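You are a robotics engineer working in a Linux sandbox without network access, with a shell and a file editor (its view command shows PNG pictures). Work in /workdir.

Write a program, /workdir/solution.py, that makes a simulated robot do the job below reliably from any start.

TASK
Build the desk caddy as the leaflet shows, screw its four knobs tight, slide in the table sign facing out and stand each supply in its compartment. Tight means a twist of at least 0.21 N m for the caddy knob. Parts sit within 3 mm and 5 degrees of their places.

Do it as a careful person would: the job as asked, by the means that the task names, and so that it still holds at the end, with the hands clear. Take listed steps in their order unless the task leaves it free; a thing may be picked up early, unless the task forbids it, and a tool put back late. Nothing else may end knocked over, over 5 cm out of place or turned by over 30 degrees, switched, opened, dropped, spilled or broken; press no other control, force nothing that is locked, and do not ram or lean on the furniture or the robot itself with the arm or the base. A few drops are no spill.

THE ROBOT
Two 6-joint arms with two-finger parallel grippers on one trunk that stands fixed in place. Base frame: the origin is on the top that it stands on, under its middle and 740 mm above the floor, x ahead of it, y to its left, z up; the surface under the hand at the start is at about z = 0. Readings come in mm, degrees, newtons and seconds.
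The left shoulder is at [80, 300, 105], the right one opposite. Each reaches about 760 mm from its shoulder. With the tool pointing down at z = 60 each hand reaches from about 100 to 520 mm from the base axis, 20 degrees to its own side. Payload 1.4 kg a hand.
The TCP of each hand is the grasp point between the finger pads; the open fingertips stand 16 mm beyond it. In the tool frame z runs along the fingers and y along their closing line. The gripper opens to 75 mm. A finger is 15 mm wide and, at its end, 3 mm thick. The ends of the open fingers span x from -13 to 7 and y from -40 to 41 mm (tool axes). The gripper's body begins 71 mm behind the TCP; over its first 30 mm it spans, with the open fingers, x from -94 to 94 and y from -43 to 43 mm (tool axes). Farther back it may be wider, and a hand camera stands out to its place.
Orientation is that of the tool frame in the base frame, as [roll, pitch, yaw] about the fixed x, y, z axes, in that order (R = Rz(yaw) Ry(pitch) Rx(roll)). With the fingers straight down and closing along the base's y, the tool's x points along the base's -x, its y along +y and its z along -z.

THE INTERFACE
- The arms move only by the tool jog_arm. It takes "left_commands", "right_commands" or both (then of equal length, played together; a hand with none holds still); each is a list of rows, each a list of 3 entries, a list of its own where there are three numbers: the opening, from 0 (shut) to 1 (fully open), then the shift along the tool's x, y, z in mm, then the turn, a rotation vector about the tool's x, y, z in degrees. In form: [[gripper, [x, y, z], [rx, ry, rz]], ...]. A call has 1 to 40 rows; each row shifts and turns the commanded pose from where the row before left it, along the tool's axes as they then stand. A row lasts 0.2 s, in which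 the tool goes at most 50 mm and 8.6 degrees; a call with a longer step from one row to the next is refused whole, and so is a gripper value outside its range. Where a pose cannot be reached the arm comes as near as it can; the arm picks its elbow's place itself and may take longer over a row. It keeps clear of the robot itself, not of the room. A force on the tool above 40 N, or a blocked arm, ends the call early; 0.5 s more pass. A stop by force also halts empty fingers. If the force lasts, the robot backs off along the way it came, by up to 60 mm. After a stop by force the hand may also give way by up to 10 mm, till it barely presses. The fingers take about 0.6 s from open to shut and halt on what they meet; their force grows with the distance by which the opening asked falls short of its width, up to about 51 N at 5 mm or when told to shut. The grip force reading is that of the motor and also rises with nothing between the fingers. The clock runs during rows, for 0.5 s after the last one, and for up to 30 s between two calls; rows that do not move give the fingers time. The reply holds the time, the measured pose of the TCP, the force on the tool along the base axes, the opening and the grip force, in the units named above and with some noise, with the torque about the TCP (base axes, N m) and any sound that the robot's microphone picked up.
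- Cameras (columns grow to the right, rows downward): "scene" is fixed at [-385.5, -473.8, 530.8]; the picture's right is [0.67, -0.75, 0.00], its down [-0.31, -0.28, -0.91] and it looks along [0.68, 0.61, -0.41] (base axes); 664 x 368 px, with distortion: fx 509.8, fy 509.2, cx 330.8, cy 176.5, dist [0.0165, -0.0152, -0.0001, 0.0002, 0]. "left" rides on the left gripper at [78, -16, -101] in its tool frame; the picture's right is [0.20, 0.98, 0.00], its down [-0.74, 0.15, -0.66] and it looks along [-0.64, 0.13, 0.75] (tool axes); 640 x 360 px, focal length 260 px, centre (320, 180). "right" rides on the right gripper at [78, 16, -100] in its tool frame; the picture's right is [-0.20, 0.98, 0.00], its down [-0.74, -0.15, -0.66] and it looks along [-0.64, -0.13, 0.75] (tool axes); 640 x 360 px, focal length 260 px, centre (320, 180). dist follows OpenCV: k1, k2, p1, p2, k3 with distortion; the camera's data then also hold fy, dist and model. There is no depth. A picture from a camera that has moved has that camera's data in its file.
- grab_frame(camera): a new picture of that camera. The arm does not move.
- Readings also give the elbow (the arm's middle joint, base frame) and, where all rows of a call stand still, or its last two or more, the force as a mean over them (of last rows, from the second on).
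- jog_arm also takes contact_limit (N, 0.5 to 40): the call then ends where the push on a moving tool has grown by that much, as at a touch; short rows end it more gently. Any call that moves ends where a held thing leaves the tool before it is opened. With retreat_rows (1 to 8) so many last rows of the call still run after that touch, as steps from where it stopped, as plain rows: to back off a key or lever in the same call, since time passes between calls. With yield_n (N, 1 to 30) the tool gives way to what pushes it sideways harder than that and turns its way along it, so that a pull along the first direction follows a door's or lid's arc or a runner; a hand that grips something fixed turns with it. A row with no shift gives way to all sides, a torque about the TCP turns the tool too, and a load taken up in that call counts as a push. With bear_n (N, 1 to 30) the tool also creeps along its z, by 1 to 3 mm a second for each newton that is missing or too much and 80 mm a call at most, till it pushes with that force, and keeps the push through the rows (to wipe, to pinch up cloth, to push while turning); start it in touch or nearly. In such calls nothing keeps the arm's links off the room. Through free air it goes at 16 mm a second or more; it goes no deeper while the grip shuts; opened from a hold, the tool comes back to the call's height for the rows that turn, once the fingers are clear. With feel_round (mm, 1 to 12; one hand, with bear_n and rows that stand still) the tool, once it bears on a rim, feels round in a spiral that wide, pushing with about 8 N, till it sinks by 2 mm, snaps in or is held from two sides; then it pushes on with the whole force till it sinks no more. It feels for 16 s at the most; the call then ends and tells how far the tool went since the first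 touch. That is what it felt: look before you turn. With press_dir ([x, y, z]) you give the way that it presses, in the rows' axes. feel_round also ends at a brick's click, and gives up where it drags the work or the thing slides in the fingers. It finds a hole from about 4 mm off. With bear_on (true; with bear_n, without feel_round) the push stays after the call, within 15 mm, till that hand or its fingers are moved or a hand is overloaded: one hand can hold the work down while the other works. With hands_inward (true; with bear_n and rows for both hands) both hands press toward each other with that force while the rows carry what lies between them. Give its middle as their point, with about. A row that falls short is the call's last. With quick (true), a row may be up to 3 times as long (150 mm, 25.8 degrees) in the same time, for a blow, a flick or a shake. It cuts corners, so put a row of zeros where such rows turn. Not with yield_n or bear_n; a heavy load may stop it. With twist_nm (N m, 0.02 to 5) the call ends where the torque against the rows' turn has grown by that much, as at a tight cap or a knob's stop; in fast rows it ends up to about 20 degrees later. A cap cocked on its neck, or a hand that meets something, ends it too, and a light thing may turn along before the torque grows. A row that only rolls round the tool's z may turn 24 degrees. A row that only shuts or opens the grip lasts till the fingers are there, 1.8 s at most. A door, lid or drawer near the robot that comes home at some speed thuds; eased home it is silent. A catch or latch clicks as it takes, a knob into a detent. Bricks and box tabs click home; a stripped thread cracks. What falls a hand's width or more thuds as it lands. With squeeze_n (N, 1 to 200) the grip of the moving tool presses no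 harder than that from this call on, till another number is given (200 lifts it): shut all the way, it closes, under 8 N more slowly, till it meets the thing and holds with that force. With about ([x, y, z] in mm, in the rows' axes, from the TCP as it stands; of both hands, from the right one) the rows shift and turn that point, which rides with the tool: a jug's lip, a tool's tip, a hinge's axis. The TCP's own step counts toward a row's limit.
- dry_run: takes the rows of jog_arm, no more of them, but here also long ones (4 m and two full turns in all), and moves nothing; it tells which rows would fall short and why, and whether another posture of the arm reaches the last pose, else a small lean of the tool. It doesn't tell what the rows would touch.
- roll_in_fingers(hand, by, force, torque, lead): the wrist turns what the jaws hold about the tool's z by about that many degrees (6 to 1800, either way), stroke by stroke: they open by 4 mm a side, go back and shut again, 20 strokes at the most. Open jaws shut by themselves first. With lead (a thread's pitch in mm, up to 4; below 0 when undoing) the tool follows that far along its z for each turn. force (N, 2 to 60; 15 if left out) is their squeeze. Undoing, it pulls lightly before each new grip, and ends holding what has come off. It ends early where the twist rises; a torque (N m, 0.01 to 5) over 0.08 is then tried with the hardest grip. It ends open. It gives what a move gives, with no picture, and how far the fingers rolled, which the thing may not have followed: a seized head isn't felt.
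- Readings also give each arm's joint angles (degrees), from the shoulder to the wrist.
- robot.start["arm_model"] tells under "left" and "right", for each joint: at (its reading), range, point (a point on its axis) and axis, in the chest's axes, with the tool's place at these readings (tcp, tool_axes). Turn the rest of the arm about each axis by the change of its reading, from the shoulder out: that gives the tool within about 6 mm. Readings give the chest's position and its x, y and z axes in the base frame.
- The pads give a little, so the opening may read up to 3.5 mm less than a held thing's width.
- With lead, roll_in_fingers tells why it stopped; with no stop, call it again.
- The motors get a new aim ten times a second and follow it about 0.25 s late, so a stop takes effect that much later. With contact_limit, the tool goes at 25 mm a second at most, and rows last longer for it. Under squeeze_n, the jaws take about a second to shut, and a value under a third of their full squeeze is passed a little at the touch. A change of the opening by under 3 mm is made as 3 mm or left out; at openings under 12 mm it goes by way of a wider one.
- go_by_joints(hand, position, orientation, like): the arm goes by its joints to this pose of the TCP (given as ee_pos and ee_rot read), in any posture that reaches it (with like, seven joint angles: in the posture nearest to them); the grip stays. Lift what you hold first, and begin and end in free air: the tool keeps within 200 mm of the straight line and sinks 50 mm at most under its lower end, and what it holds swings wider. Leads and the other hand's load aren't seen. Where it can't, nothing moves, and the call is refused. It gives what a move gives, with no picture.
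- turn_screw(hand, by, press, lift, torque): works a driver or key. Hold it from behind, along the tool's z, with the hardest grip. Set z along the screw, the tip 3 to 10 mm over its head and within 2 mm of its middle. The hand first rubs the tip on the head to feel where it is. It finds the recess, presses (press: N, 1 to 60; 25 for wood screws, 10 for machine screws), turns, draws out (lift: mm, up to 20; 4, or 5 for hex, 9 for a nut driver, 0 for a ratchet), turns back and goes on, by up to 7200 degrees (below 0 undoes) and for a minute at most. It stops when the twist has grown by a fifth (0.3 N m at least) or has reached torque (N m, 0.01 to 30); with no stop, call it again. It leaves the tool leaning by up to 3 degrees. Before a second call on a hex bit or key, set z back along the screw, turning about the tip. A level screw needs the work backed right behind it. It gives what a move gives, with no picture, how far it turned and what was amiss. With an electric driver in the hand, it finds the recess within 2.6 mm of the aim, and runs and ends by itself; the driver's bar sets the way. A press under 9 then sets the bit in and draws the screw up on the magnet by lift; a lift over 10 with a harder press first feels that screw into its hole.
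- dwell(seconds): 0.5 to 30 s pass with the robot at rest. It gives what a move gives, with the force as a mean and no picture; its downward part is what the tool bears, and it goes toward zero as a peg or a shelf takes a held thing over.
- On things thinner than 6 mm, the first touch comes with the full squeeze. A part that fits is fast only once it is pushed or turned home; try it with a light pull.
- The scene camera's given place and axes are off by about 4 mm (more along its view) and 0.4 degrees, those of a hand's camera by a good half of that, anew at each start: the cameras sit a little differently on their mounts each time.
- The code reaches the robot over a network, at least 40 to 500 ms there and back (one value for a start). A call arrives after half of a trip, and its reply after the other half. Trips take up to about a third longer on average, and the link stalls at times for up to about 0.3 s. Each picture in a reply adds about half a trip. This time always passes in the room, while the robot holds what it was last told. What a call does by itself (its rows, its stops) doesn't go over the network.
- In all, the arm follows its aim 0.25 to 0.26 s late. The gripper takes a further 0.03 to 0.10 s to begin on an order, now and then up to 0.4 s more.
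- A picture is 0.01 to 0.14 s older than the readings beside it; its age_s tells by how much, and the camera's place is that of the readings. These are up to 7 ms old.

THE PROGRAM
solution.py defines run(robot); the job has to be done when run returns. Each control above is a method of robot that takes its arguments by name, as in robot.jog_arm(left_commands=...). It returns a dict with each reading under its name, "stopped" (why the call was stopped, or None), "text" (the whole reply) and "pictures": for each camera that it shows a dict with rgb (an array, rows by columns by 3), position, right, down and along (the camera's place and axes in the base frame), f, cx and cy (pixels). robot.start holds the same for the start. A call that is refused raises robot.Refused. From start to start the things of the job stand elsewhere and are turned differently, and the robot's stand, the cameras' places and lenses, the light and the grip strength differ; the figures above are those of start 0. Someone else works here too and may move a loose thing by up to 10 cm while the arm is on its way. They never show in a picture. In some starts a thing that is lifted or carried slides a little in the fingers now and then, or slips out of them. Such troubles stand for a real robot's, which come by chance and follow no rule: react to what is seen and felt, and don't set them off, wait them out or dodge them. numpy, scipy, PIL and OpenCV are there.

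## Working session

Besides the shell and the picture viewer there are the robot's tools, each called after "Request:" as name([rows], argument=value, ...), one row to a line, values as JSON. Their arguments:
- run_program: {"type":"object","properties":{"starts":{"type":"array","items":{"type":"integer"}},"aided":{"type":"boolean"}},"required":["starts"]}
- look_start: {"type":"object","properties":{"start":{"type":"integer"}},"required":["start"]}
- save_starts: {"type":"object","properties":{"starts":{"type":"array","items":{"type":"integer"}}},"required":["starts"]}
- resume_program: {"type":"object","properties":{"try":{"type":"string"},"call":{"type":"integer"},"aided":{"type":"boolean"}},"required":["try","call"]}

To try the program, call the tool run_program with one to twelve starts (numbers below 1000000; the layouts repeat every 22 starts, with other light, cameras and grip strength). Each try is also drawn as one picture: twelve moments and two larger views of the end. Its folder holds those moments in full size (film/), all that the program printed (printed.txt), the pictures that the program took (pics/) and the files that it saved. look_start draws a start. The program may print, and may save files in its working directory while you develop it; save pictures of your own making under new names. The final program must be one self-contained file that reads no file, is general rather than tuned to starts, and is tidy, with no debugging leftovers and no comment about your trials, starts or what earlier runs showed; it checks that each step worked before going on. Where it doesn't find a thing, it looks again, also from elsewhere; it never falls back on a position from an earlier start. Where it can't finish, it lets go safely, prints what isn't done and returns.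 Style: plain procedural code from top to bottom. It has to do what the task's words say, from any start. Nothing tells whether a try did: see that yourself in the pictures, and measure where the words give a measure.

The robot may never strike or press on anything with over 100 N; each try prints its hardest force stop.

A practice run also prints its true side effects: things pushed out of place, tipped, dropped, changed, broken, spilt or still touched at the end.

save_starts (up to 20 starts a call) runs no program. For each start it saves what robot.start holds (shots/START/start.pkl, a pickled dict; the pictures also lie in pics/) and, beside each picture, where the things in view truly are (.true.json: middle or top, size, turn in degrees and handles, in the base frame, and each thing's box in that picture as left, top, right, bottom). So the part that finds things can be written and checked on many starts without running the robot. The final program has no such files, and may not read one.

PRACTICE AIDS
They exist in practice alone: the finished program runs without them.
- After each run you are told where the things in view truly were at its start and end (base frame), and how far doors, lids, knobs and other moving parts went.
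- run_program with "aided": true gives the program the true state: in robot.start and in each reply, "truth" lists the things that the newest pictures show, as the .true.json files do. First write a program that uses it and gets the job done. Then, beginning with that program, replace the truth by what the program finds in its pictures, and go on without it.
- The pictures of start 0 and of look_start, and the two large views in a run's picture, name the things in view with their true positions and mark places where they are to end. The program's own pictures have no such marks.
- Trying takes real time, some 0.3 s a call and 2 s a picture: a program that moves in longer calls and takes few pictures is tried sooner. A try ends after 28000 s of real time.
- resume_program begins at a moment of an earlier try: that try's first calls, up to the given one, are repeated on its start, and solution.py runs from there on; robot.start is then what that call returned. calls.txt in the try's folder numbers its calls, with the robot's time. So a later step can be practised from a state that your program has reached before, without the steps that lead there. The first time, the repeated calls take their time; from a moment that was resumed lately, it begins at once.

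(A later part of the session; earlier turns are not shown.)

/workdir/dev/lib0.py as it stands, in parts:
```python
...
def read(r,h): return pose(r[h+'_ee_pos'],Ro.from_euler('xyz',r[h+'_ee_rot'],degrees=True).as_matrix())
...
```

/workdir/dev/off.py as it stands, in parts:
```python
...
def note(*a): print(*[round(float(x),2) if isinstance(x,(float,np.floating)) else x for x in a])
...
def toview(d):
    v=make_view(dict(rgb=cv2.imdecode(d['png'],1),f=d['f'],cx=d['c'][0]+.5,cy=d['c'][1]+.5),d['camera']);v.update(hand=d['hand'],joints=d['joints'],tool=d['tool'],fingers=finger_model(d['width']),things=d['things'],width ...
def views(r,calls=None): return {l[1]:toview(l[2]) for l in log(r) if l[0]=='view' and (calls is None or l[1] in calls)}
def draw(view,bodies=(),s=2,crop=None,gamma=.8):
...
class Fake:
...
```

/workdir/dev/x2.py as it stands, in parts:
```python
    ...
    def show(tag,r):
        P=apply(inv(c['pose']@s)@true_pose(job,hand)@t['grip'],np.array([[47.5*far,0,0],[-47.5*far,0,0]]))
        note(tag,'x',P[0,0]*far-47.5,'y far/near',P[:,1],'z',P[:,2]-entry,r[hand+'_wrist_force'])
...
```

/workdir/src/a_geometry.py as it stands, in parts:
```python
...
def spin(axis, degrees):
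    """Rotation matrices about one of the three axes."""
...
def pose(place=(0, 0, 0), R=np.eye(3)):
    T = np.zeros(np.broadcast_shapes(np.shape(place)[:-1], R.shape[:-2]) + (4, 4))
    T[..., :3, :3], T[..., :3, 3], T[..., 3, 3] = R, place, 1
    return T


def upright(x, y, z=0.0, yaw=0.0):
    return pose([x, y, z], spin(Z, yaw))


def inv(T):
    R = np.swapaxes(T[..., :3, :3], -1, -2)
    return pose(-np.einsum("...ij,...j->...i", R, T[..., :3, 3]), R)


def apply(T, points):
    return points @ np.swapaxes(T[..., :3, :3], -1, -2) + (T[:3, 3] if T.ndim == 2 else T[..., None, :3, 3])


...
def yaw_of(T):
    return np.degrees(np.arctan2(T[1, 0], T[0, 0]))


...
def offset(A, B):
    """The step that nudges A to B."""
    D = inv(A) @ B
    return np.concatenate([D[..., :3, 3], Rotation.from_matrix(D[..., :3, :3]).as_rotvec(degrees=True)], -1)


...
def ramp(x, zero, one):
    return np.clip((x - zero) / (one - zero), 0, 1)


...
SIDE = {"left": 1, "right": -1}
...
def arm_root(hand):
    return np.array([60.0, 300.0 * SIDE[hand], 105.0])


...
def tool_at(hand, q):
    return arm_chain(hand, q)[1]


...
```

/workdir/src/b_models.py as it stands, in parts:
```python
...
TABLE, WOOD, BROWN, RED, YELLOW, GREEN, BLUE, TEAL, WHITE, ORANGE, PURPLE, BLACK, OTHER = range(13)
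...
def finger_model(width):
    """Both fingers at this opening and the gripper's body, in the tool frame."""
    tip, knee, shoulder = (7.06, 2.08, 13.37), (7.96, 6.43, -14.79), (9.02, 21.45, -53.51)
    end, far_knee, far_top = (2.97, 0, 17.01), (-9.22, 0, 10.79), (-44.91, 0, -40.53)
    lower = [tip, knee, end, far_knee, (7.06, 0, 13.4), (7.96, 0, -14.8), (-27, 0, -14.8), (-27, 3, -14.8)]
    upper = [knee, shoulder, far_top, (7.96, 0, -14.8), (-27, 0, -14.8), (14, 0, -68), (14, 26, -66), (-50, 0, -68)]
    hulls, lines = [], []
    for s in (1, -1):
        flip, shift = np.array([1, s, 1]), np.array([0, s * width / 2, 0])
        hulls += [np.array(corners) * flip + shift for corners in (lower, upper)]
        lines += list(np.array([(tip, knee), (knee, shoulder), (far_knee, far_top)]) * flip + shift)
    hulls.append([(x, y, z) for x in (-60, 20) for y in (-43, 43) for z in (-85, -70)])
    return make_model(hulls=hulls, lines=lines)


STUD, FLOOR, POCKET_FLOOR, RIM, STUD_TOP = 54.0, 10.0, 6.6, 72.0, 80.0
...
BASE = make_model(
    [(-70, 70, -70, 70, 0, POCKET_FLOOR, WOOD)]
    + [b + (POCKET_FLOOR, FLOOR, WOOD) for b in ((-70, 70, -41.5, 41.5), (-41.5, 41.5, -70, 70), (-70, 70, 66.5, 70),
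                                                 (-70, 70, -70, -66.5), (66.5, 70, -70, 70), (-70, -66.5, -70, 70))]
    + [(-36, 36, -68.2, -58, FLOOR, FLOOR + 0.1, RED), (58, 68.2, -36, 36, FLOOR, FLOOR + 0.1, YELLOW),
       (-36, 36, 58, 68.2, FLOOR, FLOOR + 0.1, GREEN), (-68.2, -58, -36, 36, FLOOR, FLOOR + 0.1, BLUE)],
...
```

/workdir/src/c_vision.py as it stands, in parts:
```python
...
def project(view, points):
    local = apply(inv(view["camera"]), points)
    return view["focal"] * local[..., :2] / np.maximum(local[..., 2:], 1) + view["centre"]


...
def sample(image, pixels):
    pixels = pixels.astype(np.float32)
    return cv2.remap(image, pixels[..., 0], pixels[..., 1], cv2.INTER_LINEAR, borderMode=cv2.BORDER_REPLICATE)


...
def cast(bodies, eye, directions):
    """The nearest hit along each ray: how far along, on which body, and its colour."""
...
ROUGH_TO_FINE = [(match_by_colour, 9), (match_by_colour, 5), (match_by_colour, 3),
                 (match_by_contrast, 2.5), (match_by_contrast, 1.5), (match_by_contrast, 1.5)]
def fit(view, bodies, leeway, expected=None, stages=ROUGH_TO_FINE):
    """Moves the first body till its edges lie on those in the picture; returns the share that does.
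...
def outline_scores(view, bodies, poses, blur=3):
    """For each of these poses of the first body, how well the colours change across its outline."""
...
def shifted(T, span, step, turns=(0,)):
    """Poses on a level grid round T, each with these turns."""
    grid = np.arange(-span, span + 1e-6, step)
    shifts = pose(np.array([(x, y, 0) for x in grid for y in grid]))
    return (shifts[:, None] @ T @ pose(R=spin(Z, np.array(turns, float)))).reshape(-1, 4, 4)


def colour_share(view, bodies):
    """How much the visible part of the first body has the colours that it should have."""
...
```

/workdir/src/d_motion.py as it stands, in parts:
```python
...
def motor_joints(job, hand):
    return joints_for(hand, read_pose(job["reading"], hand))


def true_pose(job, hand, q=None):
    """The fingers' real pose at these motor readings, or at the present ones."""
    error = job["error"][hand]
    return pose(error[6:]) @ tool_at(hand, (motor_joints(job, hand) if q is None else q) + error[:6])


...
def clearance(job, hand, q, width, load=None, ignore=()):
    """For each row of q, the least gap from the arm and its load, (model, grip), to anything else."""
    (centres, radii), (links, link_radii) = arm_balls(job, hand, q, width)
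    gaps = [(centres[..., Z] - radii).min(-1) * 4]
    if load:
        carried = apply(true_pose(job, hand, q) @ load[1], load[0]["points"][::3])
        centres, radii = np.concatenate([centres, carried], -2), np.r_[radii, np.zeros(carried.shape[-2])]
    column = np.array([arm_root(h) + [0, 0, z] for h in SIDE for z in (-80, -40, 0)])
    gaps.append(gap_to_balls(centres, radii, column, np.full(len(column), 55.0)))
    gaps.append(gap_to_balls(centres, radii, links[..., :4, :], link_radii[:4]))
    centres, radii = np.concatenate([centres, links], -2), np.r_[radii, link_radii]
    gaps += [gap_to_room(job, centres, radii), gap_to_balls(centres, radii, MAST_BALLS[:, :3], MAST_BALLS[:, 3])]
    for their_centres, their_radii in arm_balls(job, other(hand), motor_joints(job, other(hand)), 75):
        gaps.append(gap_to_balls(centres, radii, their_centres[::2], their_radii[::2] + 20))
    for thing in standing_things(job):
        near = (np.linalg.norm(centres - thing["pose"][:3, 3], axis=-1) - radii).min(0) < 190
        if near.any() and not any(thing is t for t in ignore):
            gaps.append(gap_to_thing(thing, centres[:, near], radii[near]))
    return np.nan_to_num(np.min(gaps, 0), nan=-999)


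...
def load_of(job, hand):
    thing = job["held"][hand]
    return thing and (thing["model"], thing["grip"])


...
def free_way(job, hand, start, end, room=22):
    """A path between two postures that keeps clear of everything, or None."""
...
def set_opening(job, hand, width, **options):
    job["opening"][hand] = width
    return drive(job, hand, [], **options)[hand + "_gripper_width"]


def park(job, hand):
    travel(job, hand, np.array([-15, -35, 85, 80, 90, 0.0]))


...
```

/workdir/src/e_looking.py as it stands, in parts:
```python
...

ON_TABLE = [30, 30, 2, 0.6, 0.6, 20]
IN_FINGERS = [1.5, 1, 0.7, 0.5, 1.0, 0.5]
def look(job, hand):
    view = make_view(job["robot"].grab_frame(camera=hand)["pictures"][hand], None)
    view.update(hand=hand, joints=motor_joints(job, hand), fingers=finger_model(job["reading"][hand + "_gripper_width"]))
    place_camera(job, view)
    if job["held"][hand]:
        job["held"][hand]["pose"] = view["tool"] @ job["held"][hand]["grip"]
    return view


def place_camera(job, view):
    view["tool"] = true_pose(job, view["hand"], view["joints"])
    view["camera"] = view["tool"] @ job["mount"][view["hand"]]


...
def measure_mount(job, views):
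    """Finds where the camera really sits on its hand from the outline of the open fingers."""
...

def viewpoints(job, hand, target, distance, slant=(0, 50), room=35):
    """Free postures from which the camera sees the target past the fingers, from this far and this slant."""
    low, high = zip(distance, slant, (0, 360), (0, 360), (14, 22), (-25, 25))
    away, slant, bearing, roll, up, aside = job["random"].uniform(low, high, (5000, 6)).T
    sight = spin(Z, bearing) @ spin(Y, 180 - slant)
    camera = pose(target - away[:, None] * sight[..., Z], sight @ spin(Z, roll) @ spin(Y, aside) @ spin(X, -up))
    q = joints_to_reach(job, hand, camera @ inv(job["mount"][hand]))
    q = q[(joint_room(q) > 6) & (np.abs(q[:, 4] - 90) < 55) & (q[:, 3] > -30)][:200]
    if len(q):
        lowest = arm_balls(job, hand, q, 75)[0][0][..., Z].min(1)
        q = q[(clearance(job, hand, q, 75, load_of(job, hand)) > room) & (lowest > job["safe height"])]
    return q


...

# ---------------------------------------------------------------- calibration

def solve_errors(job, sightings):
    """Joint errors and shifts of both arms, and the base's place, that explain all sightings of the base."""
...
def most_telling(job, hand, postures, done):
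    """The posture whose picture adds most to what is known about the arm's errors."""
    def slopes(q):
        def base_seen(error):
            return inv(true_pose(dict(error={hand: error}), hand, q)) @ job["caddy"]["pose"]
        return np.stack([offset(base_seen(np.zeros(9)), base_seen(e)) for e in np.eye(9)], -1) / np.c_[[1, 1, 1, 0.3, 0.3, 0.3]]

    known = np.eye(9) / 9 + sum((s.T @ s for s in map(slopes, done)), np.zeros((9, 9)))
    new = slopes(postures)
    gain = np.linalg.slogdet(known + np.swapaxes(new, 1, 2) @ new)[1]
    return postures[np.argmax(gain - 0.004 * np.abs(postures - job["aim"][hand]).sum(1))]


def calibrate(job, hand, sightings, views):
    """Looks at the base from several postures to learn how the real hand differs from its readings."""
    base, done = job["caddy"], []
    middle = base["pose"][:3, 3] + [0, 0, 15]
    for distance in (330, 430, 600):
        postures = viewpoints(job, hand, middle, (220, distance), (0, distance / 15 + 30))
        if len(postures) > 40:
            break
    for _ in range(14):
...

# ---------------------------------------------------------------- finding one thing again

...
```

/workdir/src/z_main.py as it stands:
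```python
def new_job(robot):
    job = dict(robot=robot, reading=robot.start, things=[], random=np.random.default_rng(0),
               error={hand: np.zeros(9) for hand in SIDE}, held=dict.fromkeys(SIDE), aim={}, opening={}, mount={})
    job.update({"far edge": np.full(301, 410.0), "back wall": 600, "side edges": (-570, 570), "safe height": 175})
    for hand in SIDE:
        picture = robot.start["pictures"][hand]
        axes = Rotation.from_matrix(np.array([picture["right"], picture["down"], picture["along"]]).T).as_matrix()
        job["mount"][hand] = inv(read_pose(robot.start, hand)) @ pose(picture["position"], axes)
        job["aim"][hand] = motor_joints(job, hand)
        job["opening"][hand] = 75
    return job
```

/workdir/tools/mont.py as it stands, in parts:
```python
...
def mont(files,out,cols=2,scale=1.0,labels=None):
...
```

```bash
cd /workdir
python3 - <<'E'
s=open('src/e_looking.py').read()
a=s.index('def viewpoints');b=s.index('# ---------------------------------------------------------------- calibration')
s=s[:a]+'''def open_view(job, hand, width):
    """A coarse picture of where the hand does not block its camera's view."""
    grid = np.stack(np.meshgrid(np.linspace(-1, 1, 80) * VIEW_SLOPES[0], np.linspace(-1, 1, 45) * VIEW_SLOPES[1], [1.0]), -1)
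    mount, held = job["mount"][hand], job["held"][hand]
    bodies = [dict(model=finger_model(width), pose=np.eye(4))] + ([dict(held, pose=held["grip"])] if held else [])
    free = cast(bodies, mount[:3, 3], grid.reshape(-1, 3) @ mount[:3, :3].T)[1] < 0
    return cv2.erode(free.reshape(45, 80).astype(np.uint8), np.ones((3, 3)), borderValue=0)


def sight_of(cameras, free, points):
    """How well a camera at each of these poses sees each point: 0 if hidden, 1 if near and from above."""
    local = apply(inv(cameras), points).astype(np.float32)
    slopes = local[..., :2] / np.maximum(local[..., 2:], 1) / VIEW_SLOPES
    columns, rows = np.moveaxis(((np.clip(slopes, -1, 1) + 1) * [39.5, 22]).round().astype(int), -1, 0)
    distance = np.linalg.norm(local, axis=-1)
    return free[rows, columns] * np.minimum(1, (300 / distance) ** 2) * ramp(cameras[..., 2, 3:] / distance, 0.15, 0.5)


def viewpoints(job, hand, points, count=1500):
    """Free postures that see some of these points, and how well each sees each of them."""
    q = job["random"].uniform([-140, -65, 15, 10, 50, -110], [140, 75, 150, 82, 130, 110], (30000, 6))
    tools = true_pose(job, hand, q)
    useful = (tools[:, 2, 2] < -0.55) & (tools[:, 2, 3] > job["floor"] + 50) & (tools[:, 2, 3] < 340)
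    q, cameras = q[useful], tools[useful] @ job["mount"][hand]
    width = job["reading"][hand + "_gripper_width"]
    free = open_view(job, hand, width)
    promise = sight_of(cameras, free, points[::1 + len(points) // 40]).mean(1)
    chosen = np.argsort(-promise * job["random"].uniform(0.2, 1, len(q)))[:count]
    chosen = chosen[(promise[chosen] > 0) & (clearance(job, hand, q[chosen], width, load_of(job, hand)) > 30)]
    return q[chosen], sight_of(cameras[chosen], free, points)


def effort(job, hand, postures):
    return np.abs(postures - job["aim"][hand]).sum(-1)


def look_over(job, hand, points, count, earlier=()):
    """Takes pictures that together show these points best, beyond what the earlier ones show."""
    postures, sight = viewpoints(job, hand, points, 4000)
    known = sum((sight_of(v["camera"], v["free"], points) for v in earlier), np.zeros(len(points)))
    chosen, views = [], []
    for _ in range(min(count, len(postures))):
        gain = (np.sqrt(known + sight + 0.02) - np.sqrt(known + 0.02)).sum(1)
        for k in chosen:
            gain *= ramp(np.abs(postures - postures[k]).sum(1), 0, 120)
        chosen.append(gain.argmax())
        known = known + sight[chosen[-1]]
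    while chosen:
        q = postures[chosen.pop(effort(job, hand, postures[chosen]).argmin())]
        if free_way(job, hand, job["aim"][hand], q) is not None:
            travel(job, hand, q)
            views.append(look(job, hand))
    return views


'''+s[b:]
s=s.replace('''    view.update(hand=hand, joints=motor_joints(job, hand), fingers=finger_model(job["reading"][hand + "_gripper_width"]))
''','''    width = job["reading"][hand + "_gripper_width"]
    view.update(hand=hand, joints=motor_joints(job, hand), fingers=finger_model(width), free=open_view(job, hand, width))
''')
s=s.replace("ON_TABLE = [","VIEW_SLOPES = np.array([1.23, 0.69], np.float32)\nON_TABLE = [")
s=s.replace("0.004 * np.abs(postures - job[\"aim\"][hand]).sum(1))","0.004 * effort(job, hand, postures))")
a=s.index('def calibrate');b=s.index('# ---------------------------------------------------------------- finding one thing again')
s=s[:a]+'''def sight_base(job, view, sightings, span):
    """Fits the base freely to this view and, if it is there, learns from it."""
    seen = dict(job["caddy"])
    bodies = [seen, dict(model=view["fingers"], pose=view["tool"])]
    for reach, step, turns, blur in ((span, 6, range(-12, 13, 4), 5), (9, 3, (-3, 0, 3), 3)):
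        poses = shifted(seen["pose"], reach, step, turns)
        seen["pose"] = poses[outline_scores(view, bodies, poses, blur).argmax()]
    share = fit(view, bodies, [30, 30, 20, 5, 5, 10], stages=[(match_by_colour, 14)] * 2 + ROUGH_TO_FINE)
    note("sight base", view["hand"], share, colour_share(view, bodies), offset(job["caddy"]["pose"], seen["pose"]))
    if share < 0.5 or colour_share(view, bodies) < 0.5:
        return False
    away = np.linalg.norm((view["camera"] - seen["pose"])[:3, 3])
    sightings.append((view["hand"], view["joints"], inv(view["tool"]) @ seen["pose"], max(1, (away / 280) ** 2)))
    solve_errors(job, sightings)
    return True


def calibrate(job, hand, sightings, views):
    """Looks at the base from several postures to learn how the real hand differs from its readings."""
    done, outline = [], np.array([(x, y, z) for x in (-75, 0, 75) for y in (-75, 0, 75) for z in (10,)])
    for attempt in range(14):
        if attempt in (0, 2):
            postures, sight = viewpoints(job, hand, apply(job["caddy"]["pose"], outline), 3000)
            whole = sight.min(1)
            postures = postures[whole > max(0.12, 0.5 * whole.max(initial=0))][:250]
        if len(done) == 8 or len(postures) == 0:
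            break
        q = most_telling(job, hand, postures, done)
        postures = postures[(postures != q).any(1)]
        if free_way(job, hand, job["aim"][hand], q) is not None:
            travel(job, hand, q)
            views.append(look(job, hand))
            if sight_base(job, views[-1], sightings, 72 if len(done) < 3 else 24):
                done.append(views[-1]["joints"])
    return len(done) >= 4


'''+s[b:]
s=s.replace("for y in (-75, 0, 75) for z in (10,)])","for y in (-75, 0, 75)])").replace("np.array([(x, y, z) for x in (-75","np.array([(x, y, 10) for x in (-75")
open('src/e_looking.py','w').write(s)
s=open('src/d_motion.py').read()
s=s.replace("gaps = [(centres[..., Z] - radii).min(-1) * 4]","gaps = [(centres[..., Z] - radii - job[\"floor\"]).min(-1) * (1 if job[\"floor\"] else 4)]")
open('src/d_motion.py','w').write(s)
s=open('src/z_main.py').read()
s=s.replace('"safe height": 175','"floor": 125')
open('src/z_main.py','w').write(s)
s=open('src/b_models.py').read()
s=s.replace("hulls.append([(x, y, z) for x in (-60, 20) for y in (-43, 43) for z in (-85, -70)])","hulls.append([(x, y, z) for x in (-60, 22) for y in (-46, 46) for z in (-110, -70)])")
open('src/b_models.py','w').write(s)
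E
cat > src/f_survey.py <<'E'
# ---------------------------------------------------------------- finding everything on the table

def table_places(step):
    """A grid over the part of the table that the arms may reach."""
    return np.stack(np.meshgrid(np.arange(-100, 721, step), np.arange(-1000, 1061, step), [0.0], indexing="ij"), -1)[:, :, 0]


def seen_at(view, image, points):
    """The image's values where these points appear."""
    return sample(image, project(view, points.reshape(-1, 3)).reshape(-1, points.shape[-2], 2)).reshape(points.shape[:-1])


def widened(view, colour, pixels):
    return cv2.dilate(view["like"][colour], np.ones((pixels, pixels)))


def base_guesses(views):
    """Poses at which a view shows a wooden square with the four stripes round it, the best first."""
    guesses, places = [], table_places(10).reshape(-1, 3)
    inner = np.array([(x, y, FLOOR) for x in (-40, 0, 40) for y in (-40, 0, 40)])
    stripe = np.array([(x, y, FLOOR) for x in (-22, 0, 22) for y in (-54, -63, -72)])
    for view in views:
        sight = sight_of(view["camera"], view["free"], places)
        near = np.flatnonzero((sight > 0.15) & (places[:, X] < 480))
        near = near[seen_at(view, view["like"][WOOD], places[near, None] + inner).mean(1) > 0.5] if len(near) else near
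        if len(near):
            poses = (pose(places[near])[:, None] @ pose(R=spin(Z, np.arange(0, 360.0, 10))))[:800].reshape(-1, 4, 4)
            stripes = [seen_at(view, widened(view, colour, 5), apply(poses @ upright(0, 0, 0, 90 * k), stripe))
                       for k, colour in enumerate((RED, YELLOW, GREEN, BLUE))]
            scores = np.reshape(stripes, (4, -1, 3, 3)).max(3).mean((0, 2))
            scores *= seen_at(view, view["like"][WOOD], apply(poses, inner)).mean(1)
            guesses.append((scores.max() * sight[near[scores.argmax() // 36]] ** 0.2, poses[scores.argmax()], view))
    return sorted(guesses, key=lambda guess: -guess[0])


def nearest_hands(job, place):
    return sorted(job["hands"], key=lambda hand: np.linalg.norm(arm_root(hand) - place))


def places_near(hand, radius):
    places = table_places(45).reshape(-1, 3)
    return places[(np.linalg.norm(places - arm_root(hand), axis=1) < radius) & (places[:, X] < 560)]


def get_bearings(job):
    """Looks over the table with both hands, finds the base and calibrates on it; returns the views."""
    views, sightings = [], []
    for hand in SIDE:
        first = look(job, hand)
        park(job, hand)
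        measure_mount(job, [first, look(job, hand)])
        set_opening(job, hand, 0)
    for _ in range(3):
        for hand in SIDE:
            views += look_over(job, hand, places_near(hand, 680), 7, [v for v in views if v["hand"] == hand])
            park(job, hand)
        for score, job["caddy"]["pose"], view in base_guesses(views)[:6]:
            note("base guess", score, job["caddy"]["pose"][:2, 3], yaw_of(job["caddy"]["pose"]))
            if sight_base(job, view, sightings, 18):
                break
        if sightings:
            break
    else:
        raise RuntimeError("the base is nowhere to be seen")
    job["caddy"]["state"] = "loose"
    for hand in nearest_hands(job, job["caddy"]["pose"][:3, 3]):
        if not calibrate(job, hand, sightings, views):
            job["hands"].remove(hand)
        park(job, hand)
    for view in views:
        place_camera(job, view)
    return [view for view in views if view["hand"] in job["hands"]]


E
python3 - <<'E'
s=open('/workdir/src/z_main.py').read()
s=s.replace('''    for hand in SIDE:
        picture''','''    job["hands"], job["caddy"] = list(SIDE), dict(name="caddy", model=BASE, height=0, state="lost")
    job["things"].append(job["caddy"])
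    for hand in SIDE:
        picture''')
open('/workdir/src/z_main.py','w').write(s)
s=open('/workdir/dev/off.py').read()
s=s.replace("things=d['things'],width=d['width']);return v","things=d['things'],width=d['width']);v['free']=open_view(dict(mount={d['hand']:inv(d['tool'])@d['camera']},held={d['hand']:None}),d['hand'],d['width']);return v")
open('/workdir/dev/off.py','w').write(s)
E
cat > /tmp/a.py <<'E'
exec(open('/workdir/dev/off.py').read())
import time
job=new_job(Fake(0));ims=[]
W=views('011',[1,17,35]);W.update(views('018',[346]))
for v in W.values():
    im=draw(v,[],1);m=cv2.resize(v['free'],(640,360),interpolation=cv2.INTER_NEAREST)[::-1,::-1];im[m==0,2]=200;ims.append(im)
mont(ims,'/workdir/v/a.png',2)
for h in SIDE: job['aim'][h]=np.array([-15,-35,85,80,90,0.]);job['reading'][h+'_gripper_width']=0
def travel(job,hand,q): job['aim'][hand]=q;T=tool_at(hand,q);print(q.round(),T[:3,3].round(),(T@job['mount'][hand])[:3,3].round())
def look(job,hand): return dict(camera=tool_at(hand,job['aim'][hand])@job['mount'][hand],free=open_view(job,hand,0))
t=time.time();P=places_near('left',680);V=look_over(job,'left',P,7);print(time.time()-t)
G=table_places(45);S=np.array([sight_of(v['camera'],v['free'],G.reshape(-1,3)) for v in V]).reshape(-1,*G.shape[:2])
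for r in (S>.12).sum(0)[::-1,::-1]: print(''.join(map(str,r[:34])))
E
python3 /tmp/a.py
```

```text
[-37. -32. 115.  76.  88. -22.] [184. 407. 182.] [ 86. 355. 246.]
[ 47. -21. 109.  70.  68.  -6.] [163. 104. 191.] [110. 205. 251.]
[ 45. -43. 118.  81.  99.  45.] [150. 203. 185.] [ 38. 200. 249.]
[67. 19. 68. 80. 84. 91.] [163. -89. 199.] [  98. -109.  308.]
[-95. -33. 128.  76.  55.  82.] [176. 461. 179.] [185. 447. 307.]
0.5370681285858154
0000000000000111100011100000111100
0000000000001111111131111101111111
0000000000001211111233221121111111
0000000000012221111232222322111111
0000011000112222111332222333111111
0000011111112222211232222333211111
0000111122112222221322222332221111
0001111222212222221322222332221111
0001111222222233333322222332221111
0012222223333333334322222322122200
0012222222344443333433332212222100
0012222222244433333333222222221110
0112222222221333333212222222111110
0001222222110023222221122221111110
0001111211100001122221112111111110
0001111111000000001221110111111110
0001111000000000000001100001111110
0001110000000000000000000000111100
0001110000000000000000000000011100
```

View /workdir/v/a.png

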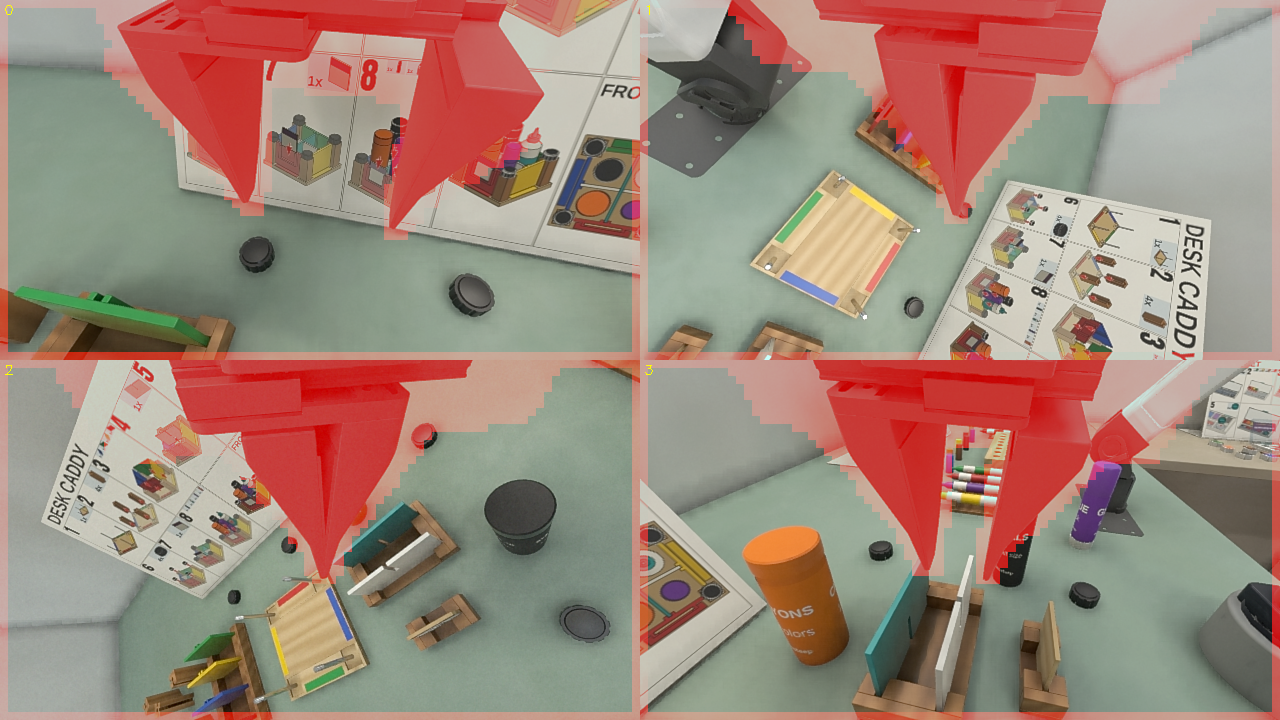

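```bash
cd /workdir && wc -l src/* dev/*.py && cat src/a_geometry.py src/b_models.py
```

```text
   134 src/a_geometry.py
   104 src/b_models.py
   215 src/c_vision.py
   218 src/d_motion.py
   227 src/e_looking.py
    74 src/f_survey.py
   120 src/h_skills.py
    15 src/z_main.py
    51 dev/dbg.py
     8 dev/e1.py
    13 dev/e2.py
    15 dev/e3.py
    16 dev/e4.py
    22 dev/e5.py
    27 dev/e6.py
     9 dev/g1.py
    30 dev/g2.py
     6 dev/g3.py
    10 dev/g4.py
    38 dev/g5.py
    27 dev/g6.py
    13 dev/g7.py
    59 dev/g8.py
    48 dev/g9.py
    37 dev/hooks.py
    68 dev/lib0.py
    21 dev/models0.py
    56 dev/off.py
    91 dev/stub0.py
   175 dev/vis0.py
    12 dev/x1.py
    84 dev/x2.py
     5 dev/x3.py
    17 dev/x4.py
    19 dev/x5.py
    14 dev/x6.py
    31 dev/x7.py
  2129 total
"""Builds the desk caddy: posts, walls, dividers, knobs, table sign and supplies.

Lengths are in mm, angles in degrees, poses are 4 x 4 matrices. Everything that is known about the
robot and the table is kept in one dict, `job`.
"""
import cv2
import numpy as np
from scipy.optimize import least_squares
from scipy.spatial import ConvexHull
from scipy.spatial.transform import Rotation

# ---------------------------------------------------------------- poses

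X, Y, Z = 0, 1, 2
DOWN = np.diag([-1.0, 1.0, -1.0])


def spin(axis, degrees):
    """Rotation matrices about one of the three axes."""
    a = np.radians(degrees)
    i, j = (axis + 1) % 3, (axis + 2) % 3
    R = np.zeros(np.shape(a) + (3, 3))
    R[..., axis, axis] = 1
    R[..., i, i] = R[..., j, j] = np.cos(a)
    R[..., j, i], R[..., i, j] = np.sin(a), -np.sin(a)
    return R


def pose(place=(0, 0, 0), R=np.eye(3)):
    T = np.zeros(np.broadcast_shapes(np.shape(place)[:-1], R.shape[:-2]) + (4, 4))
    T[..., :3, :3], T[..., :3, 3], T[..., 3, 3] = R, place, 1
    return T


def upright(x, y, z=0.0, yaw=0.0):
    return pose([x, y, z], spin(Z, yaw))


def inv(T):
    R = np.swapaxes(T[..., :3, :3], -1, -2)
    return pose(-np.einsum("...ij,...j->...i", R, T[..., :3, 3]), R)


def apply(T, points):
    return points @ np.swapaxes(T[..., :3, :3], -1, -2) + (T[:3, 3] if T.ndim == 2 else T[..., None, :3, 3])


def raised(T, height):
    return pose([0, 0, height]) @ T


def yaw_of(T):
    return np.degrees(np.arctan2(T[1, 0], T[0, 0]))


def wrap(degrees, period=360):
    return (degrees + period / 2) % period - period / 2


def nudge(T, step):
    """T moved in its own axes by three shifts and a rotation vector."""
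    return T @ pose(step[:3], Rotation.from_rotvec(step[3:], degrees=True).as_matrix())


def offset(A, B):
    """The step that nudges A to B."""
    D = inv(A) @ B
    return np.concatenate([D[..., :3, 3], Rotation.from_matrix(D[..., :3, :3]).as_rotvec(degrees=True)], -1)


def between(A, B, count):
    """Poses on the straight way from A to B, without A."""
    return np.array([nudge(A, offset(A, B) * k / count) for k in range(1, count + 1)])


def ramp(x, zero, one):
    return np.clip((x - zero) / (one - zero), 0, 1)


def band(x, a, b, c, d):
    return np.minimum(ramp(x, a, b), ramp(x, d, c))


# ---------------------------------------------------------------- the arms' kinematics

SIDE = {"left": 1, "right": -1}
LOWEST = np.array([-148, -88, 2, -88, 2, -118.0])
HIGHEST = np.array([173, 118, 175, 88, 178, 118.0])
UPPER_ARM, FOREARM, FOREARM_BEND, WRIST_LINK, SHOULDER_OUT = 264.0, 252.24, 13.76, 74.0, 20.0
WRIST_IN_TOOL = np.array([-44.0, 0.0, -166.3])


def arm_root(hand):
    return np.array([60.0, 300.0 * SIDE[hand], 105.0])


def arm_chain(hand, q):
    """Shoulder, elbow and the two wrist joints at the joint angles q, and the tool's pose."""
    q = np.moveaxis(np.asarray(q, float), -1, 0)
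    swing, pitch = spin(Z, -SIDE[hand] * q[0]), q[1] + q[2] + q[3] - 180
    joints = [arm_root(hand) + SHOULDER_OUT * swing[..., X]]
    for length, angle in ((UPPER_ARM, q[1]), (FOREARM, q[1] + q[2] - FOREARM_BEND), (-WRIST_LINK, pitch)):
        joints.append(joints[-1] + length * (swing @ spin(Y, angle))[..., Z])
    R = swing @ spin(Y, pitch) @ spin(X, SIDE[hand] * (q[4] - 90)) @ spin(Z, SIDE[hand] * q[5]) @ DOWN
    return joints, pose(joints[-1] - R @ WRIST_IN_TOOL, R)


def tool_at(hand, q):
    return arm_chain(hand, q)[1]


def joints_for(hand, T):
    """Joint angles for the tool pose T; not a number where it is too far away."""
    wrist = T[..., :3, 3] + T[..., :3, :3] @ WRIST_IN_TOOL - arm_root(hand)
    swing = np.degrees(np.arctan2(wrist[..., Y], wrist[..., X]))
    M = spin(Z, -swing) @ T[..., :3, :3] @ DOWN
    pitch = np.arctan2(M[..., 0, 2], M[..., 2, 2])
    lean = np.degrees(np.arcsin(np.clip(-M[..., 1, 2], -1, 1)))
    roll = np.degrees(np.arctan2(M[..., 1, 0], M[..., 1, 1]))
    out = np.hypot(wrist[..., X], wrist[..., Y]) - SHOULDER_OUT + WRIST_LINK * np.sin(pitch)
    up = wrist[..., Z] + WRIST_LINK * np.cos(pitch)
    cosine = (out ** 2 + up ** 2 - UPPER_ARM ** 2 - FOREARM ** 2) / (2 * UPPER_ARM * FOREARM)
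    bend = np.arccos(np.where(np.abs(cosine) <= 1, cosine, np.nan))
    shoulder = np.degrees(np.arctan2(out, up) - np.arctan2(FOREARM * np.sin(bend), UPPER_ARM + FOREARM * cosine))
    elbow = np.degrees(bend) + FOREARM_BEND
    s = SIDE[hand]
    return np.stack([-s * swing, shoulder, elbow, 180 + np.degrees(pitch) - shoulder - elbow, 90 + s * lean, s * roll], -1)


def joint_room(q):
    """Degrees left to the nearest joint limit."""
    return np.nan_to_num(np.minimum(q - LOWEST, HIGHEST - q).min(-1), nan=-999)


# ---------------------------------------------------------------- shapes of the things

TABLE, WOOD, BROWN, RED, YELLOW, GREEN, BLUE, TEAL, WHITE, ORANGE, PURPLE, BLACK, OTHER = range(13)


def make_model(boxes=(), cylinders=(), hulls=(), lines=(), step=2.5):
    """A shape with points along its edges.

    Boxes are (x0, x1, y0, y1, z0, z1, colour), upright cylinders (x, y, radius, z0, z1, colour),
    hulls are corner lists of black convex pieces, and lines are further edges (from, to).
    """
    boxes, cylinders = np.array(boxes, float).reshape(-1, 7), np.array(cylinders, float).reshape(-1, 6)
    low, high = np.minimum(boxes[:, 0:6:2], boxes[:, 1:6:2]), np.maximum(boxes[:, 0:6:2], boxes[:, 1:6:2])
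    points, directions, unit = [np.zeros((0, 3))], [np.zeros((0, 3))], np.eye(3)
    for lo, hi in zip(low, high):
        for i in np.flatnonzero(hi - lo >= 2):
            j, k = (i + 1) % 3, (i + 2) % 3
            around = 0.01 * np.array([a * unit[j] + b * unit[k] for a in (-1, 1) for b in (-1, 1)])
            for u, v in ((lo[j], lo[k]), (lo[j], hi[k]), (hi[j], lo[k]), (hi[j], hi[k])):
                p = spaced(lo[i], hi[i], step)[:, None] * unit[i] + u * unit[j] + v * unit[k]
                near = (p[:, None] + around)[:, :, None]
                filled = ((near > low) & (near < high)).all(3).any(2).sum(1)
                p = p[(filled == 1) | ((filled == 3) & ((hi - lo).min() > 0.5))]
                points.append(p)
                directions.append(np.tile(unit[i], (len(p), 1)))
    for x, y, radius, z0, z1, _ in cylinders:
        rim = spin(Z, spaced(0, 360, min(30, np.degrees(step / radius))))
        for z in (z0, z1) if z1 - z0 > 0.5 else (z1,):
            points.append([x, y, z] + radius * rim[..., X])
            directions.append(rim[..., Y])
    for a, b in np.array(lines, float):
        length = np.linalg.norm(b - a)
        points.append(a + spaced(0, 1, step / length)[:, None] * (b - a))
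        directions.append(np.tile((b - a) / length, (len(points[-1]), 1)))
    points = np.vstack(points)
    return dict(boxes=boxes, low=low, high=high, cylinders=cylinders, step=step,
                hulls=[ConvexHull(corners).equations for corners in hulls],
                colours=np.r_[boxes[:, 6], cylinders[:, 5], [BLACK] * len(hulls)].astype(int),
                points=points, directions=np.vstack(directions), bounds=(points.min(0), points.max(0)))


def spaced(start, end, step):
    count = max(4, int((end - start) / step))
    return start + (np.arange(count) + 0.5) / count * (end - start)


def mirrored(boxes):
    return boxes + [(-b[1], -b[0]) + b[2:] for b in boxes]


def joined(parts):
    """One model from (model, pose) pairs that are turned by quarter turns only."""
    boxes, cylinders = [], []
    for model, T in parts:
        for lo, hi, colour in zip(apply(T, model["low"]), apply(T, model["high"]), model["colours"]):
            boxes.append([*np.c_[lo, hi].ravel().round(3), colour])
        for x, y, radius, z0, z1, colour in model["cylinders"]:
            cylinders.append([*apply(T, np.array([x, y, 0]))[:2], radius, z0 + T[2, 3], z1 + T[2, 3], colour])
    return make_model(boxes, cylinders, step=3.0)


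def finger_model(width):
    """Both fingers at this opening and the gripper's body, in the tool frame."""
    tip, knee, shoulder = (7.06, 2.08, 13.37), (7.96, 6.43, -14.79), (9.02, 21.45, -53.51)
    end, far_knee, far_top = (2.97, 0, 17.01), (-9.22, 0, 10.79), (-44.91, 0, -40.53)
    lower = [tip, knee, end, far_knee, (7.06, 0, 13.4), (7.96, 0, -14.8), (-27, 0, -14.8), (-27, 3, -14.8)]
    upper = [knee, shoulder, far_top, (7.96, 0, -14.8), (-27, 0, -14.8), (14, 0, -68), (14, 26, -66), (-50, 0, -68)]
    hulls, lines = [], []
    for s in (1, -1):
        flip, shift = np.array([1, s, 1]), np.array([0, s * width / 2, 0])
        hulls += [np.array(corners) * flip + shift for corners in (lower, upper)]
        lines += list(np.array([(tip, knee), (knee, shoulder), (far_knee, far_top)]) * flip + shift)
    hulls.append([(x, y, z) for x in (-60, 22) for y in (-46, 46) for z in (-110, -70)])
    return make_model(hulls=hulls, lines=lines)


STUD, FLOOR, POCKET_FLOOR, RIM, STUD_TOP = 54.0, 10.0, 6.6, 72.0, 80.0
CORNERS = [(-STUD, -STUD), (STUD, -STUD), (STUD, STUD), (-STUD, STUD)]
BASE = make_model(
    [(-70, 70, -70, 70, 0, POCKET_FLOOR, WOOD)]
    + [b + (POCKET_FLOOR, FLOOR, WOOD) for b in ((-70, 70, -41.5, 41.5), (-41.5, 41.5, -70, 70), (-70, 70, 66.5, 70),
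                                                 (-70, 70, -70, -66.5), (66.5, 70, -70, 70), (-70, -66.5, -70, 70))]
    + [(-36, 36, -68.2, -58, FLOOR, FLOOR + 0.1, RED), (58, 68.2, -36, 36, FLOOR, FLOOR + 0.1, YELLOW),
       (-36, 36, 58, 68.2, FLOOR, FLOOR + 0.1, GREEN), (-68.2, -58, -36, 36, FLOOR, FLOOR + 0.1, BLUE)],
    [(x, y, radius, z0, z1, OTHER) for x, y in CORNERS for radius, z0, z1 in ((2.7, POCKET_FLOOR, 72), (2.9, 72, 79.6))],
    step=3.0)
POST = make_model([(-12, 6, -12, 6, 0, 66, BROWN), (-12, 12, -12, -3, 0, 66, BROWN), (-12, -3, -12, 12, 0, 66, BROWN),
                   (3, 12, 3, 12, 0, 66, BROWN)], [(0, 0, 3.4, 66, 66.1, OTHER)], step=2.0)
SOLID_POST = make_model([(-12, 12, -12, 12, 0, 66, BROWN)])
WALL = {colour: make_model([(-47.5, 47.5, -2.5, 2.5, 0, 62, colour)] + mirrored([(2.5, 6.3, 2.5, 6.3, 0, 62, colour)]))
        for colour in (YELLOW, GREEN, BLUE)}
WALL[RED] = make_model([(-47.5, 47.5, -2.5, 2.5, 0, 62, RED), (-27.8, 27.8, -9, -2.5, 8, 11, RED)] + mirrored(
    [(2.5, 6.3, 2.5, 6.3, 0, 62, RED), (24.8, 27.8, -9, -2.5, 11, 62, RED), (20.5, 24.8, -9, -6.7, 11, 62, RED)]))
LOWER = make_model([(-51, 51, -2, 2, 0, 30, WHITE)] + mirrored([(2.5, 51, -2, 2, 30, 60, WHITE)]))
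UPPER = make_model([(-51, 51, -2, 2, 30, 60, TEAL)] + mirrored([(2.5, 51, -2, 2, 0, 30, TEAL)]))
SIGN = make_model([(-24, 24, -1.4, 1.5, 0, 50, WOOD), (-23, 23, -1.5, -1.4, 1, 49, WHITE)], step=2.0)
KNOB = make_model(cylinders=[(0, 0, 13.8, 0, 11, BLACK), (0, 0, 11.5, 11, 14.3, BLACK)], step=2.0)
CRAYONS = make_model(cylinders=[(0, 0, 20, 0, 84, ORANGE), (0, 0, 20.5, 84, 102, ORANGE)])
STICK = make_model(cylinders=[(0, 0, 14.5, 0, 12, WHITE), (0, 0, 15, 12, 110, PURPLE)])
PENCILS = make_model(cylinders=[(0, 0, 17, 0, 94, BLACK), (0, 0, 17.5, 94, 112, BLACK)])
BOTTLE = make_model(cylinders=[(0, 0, 19, 0, 15, WHITE), (0, 0, 19, 15, 65, TEAL), (0, 0, 19, 65, 90, WHITE),
                               (0, 0, 10, 90, 112, TEAL), (0, 0, 3, 112, 130, TEAL)])
```

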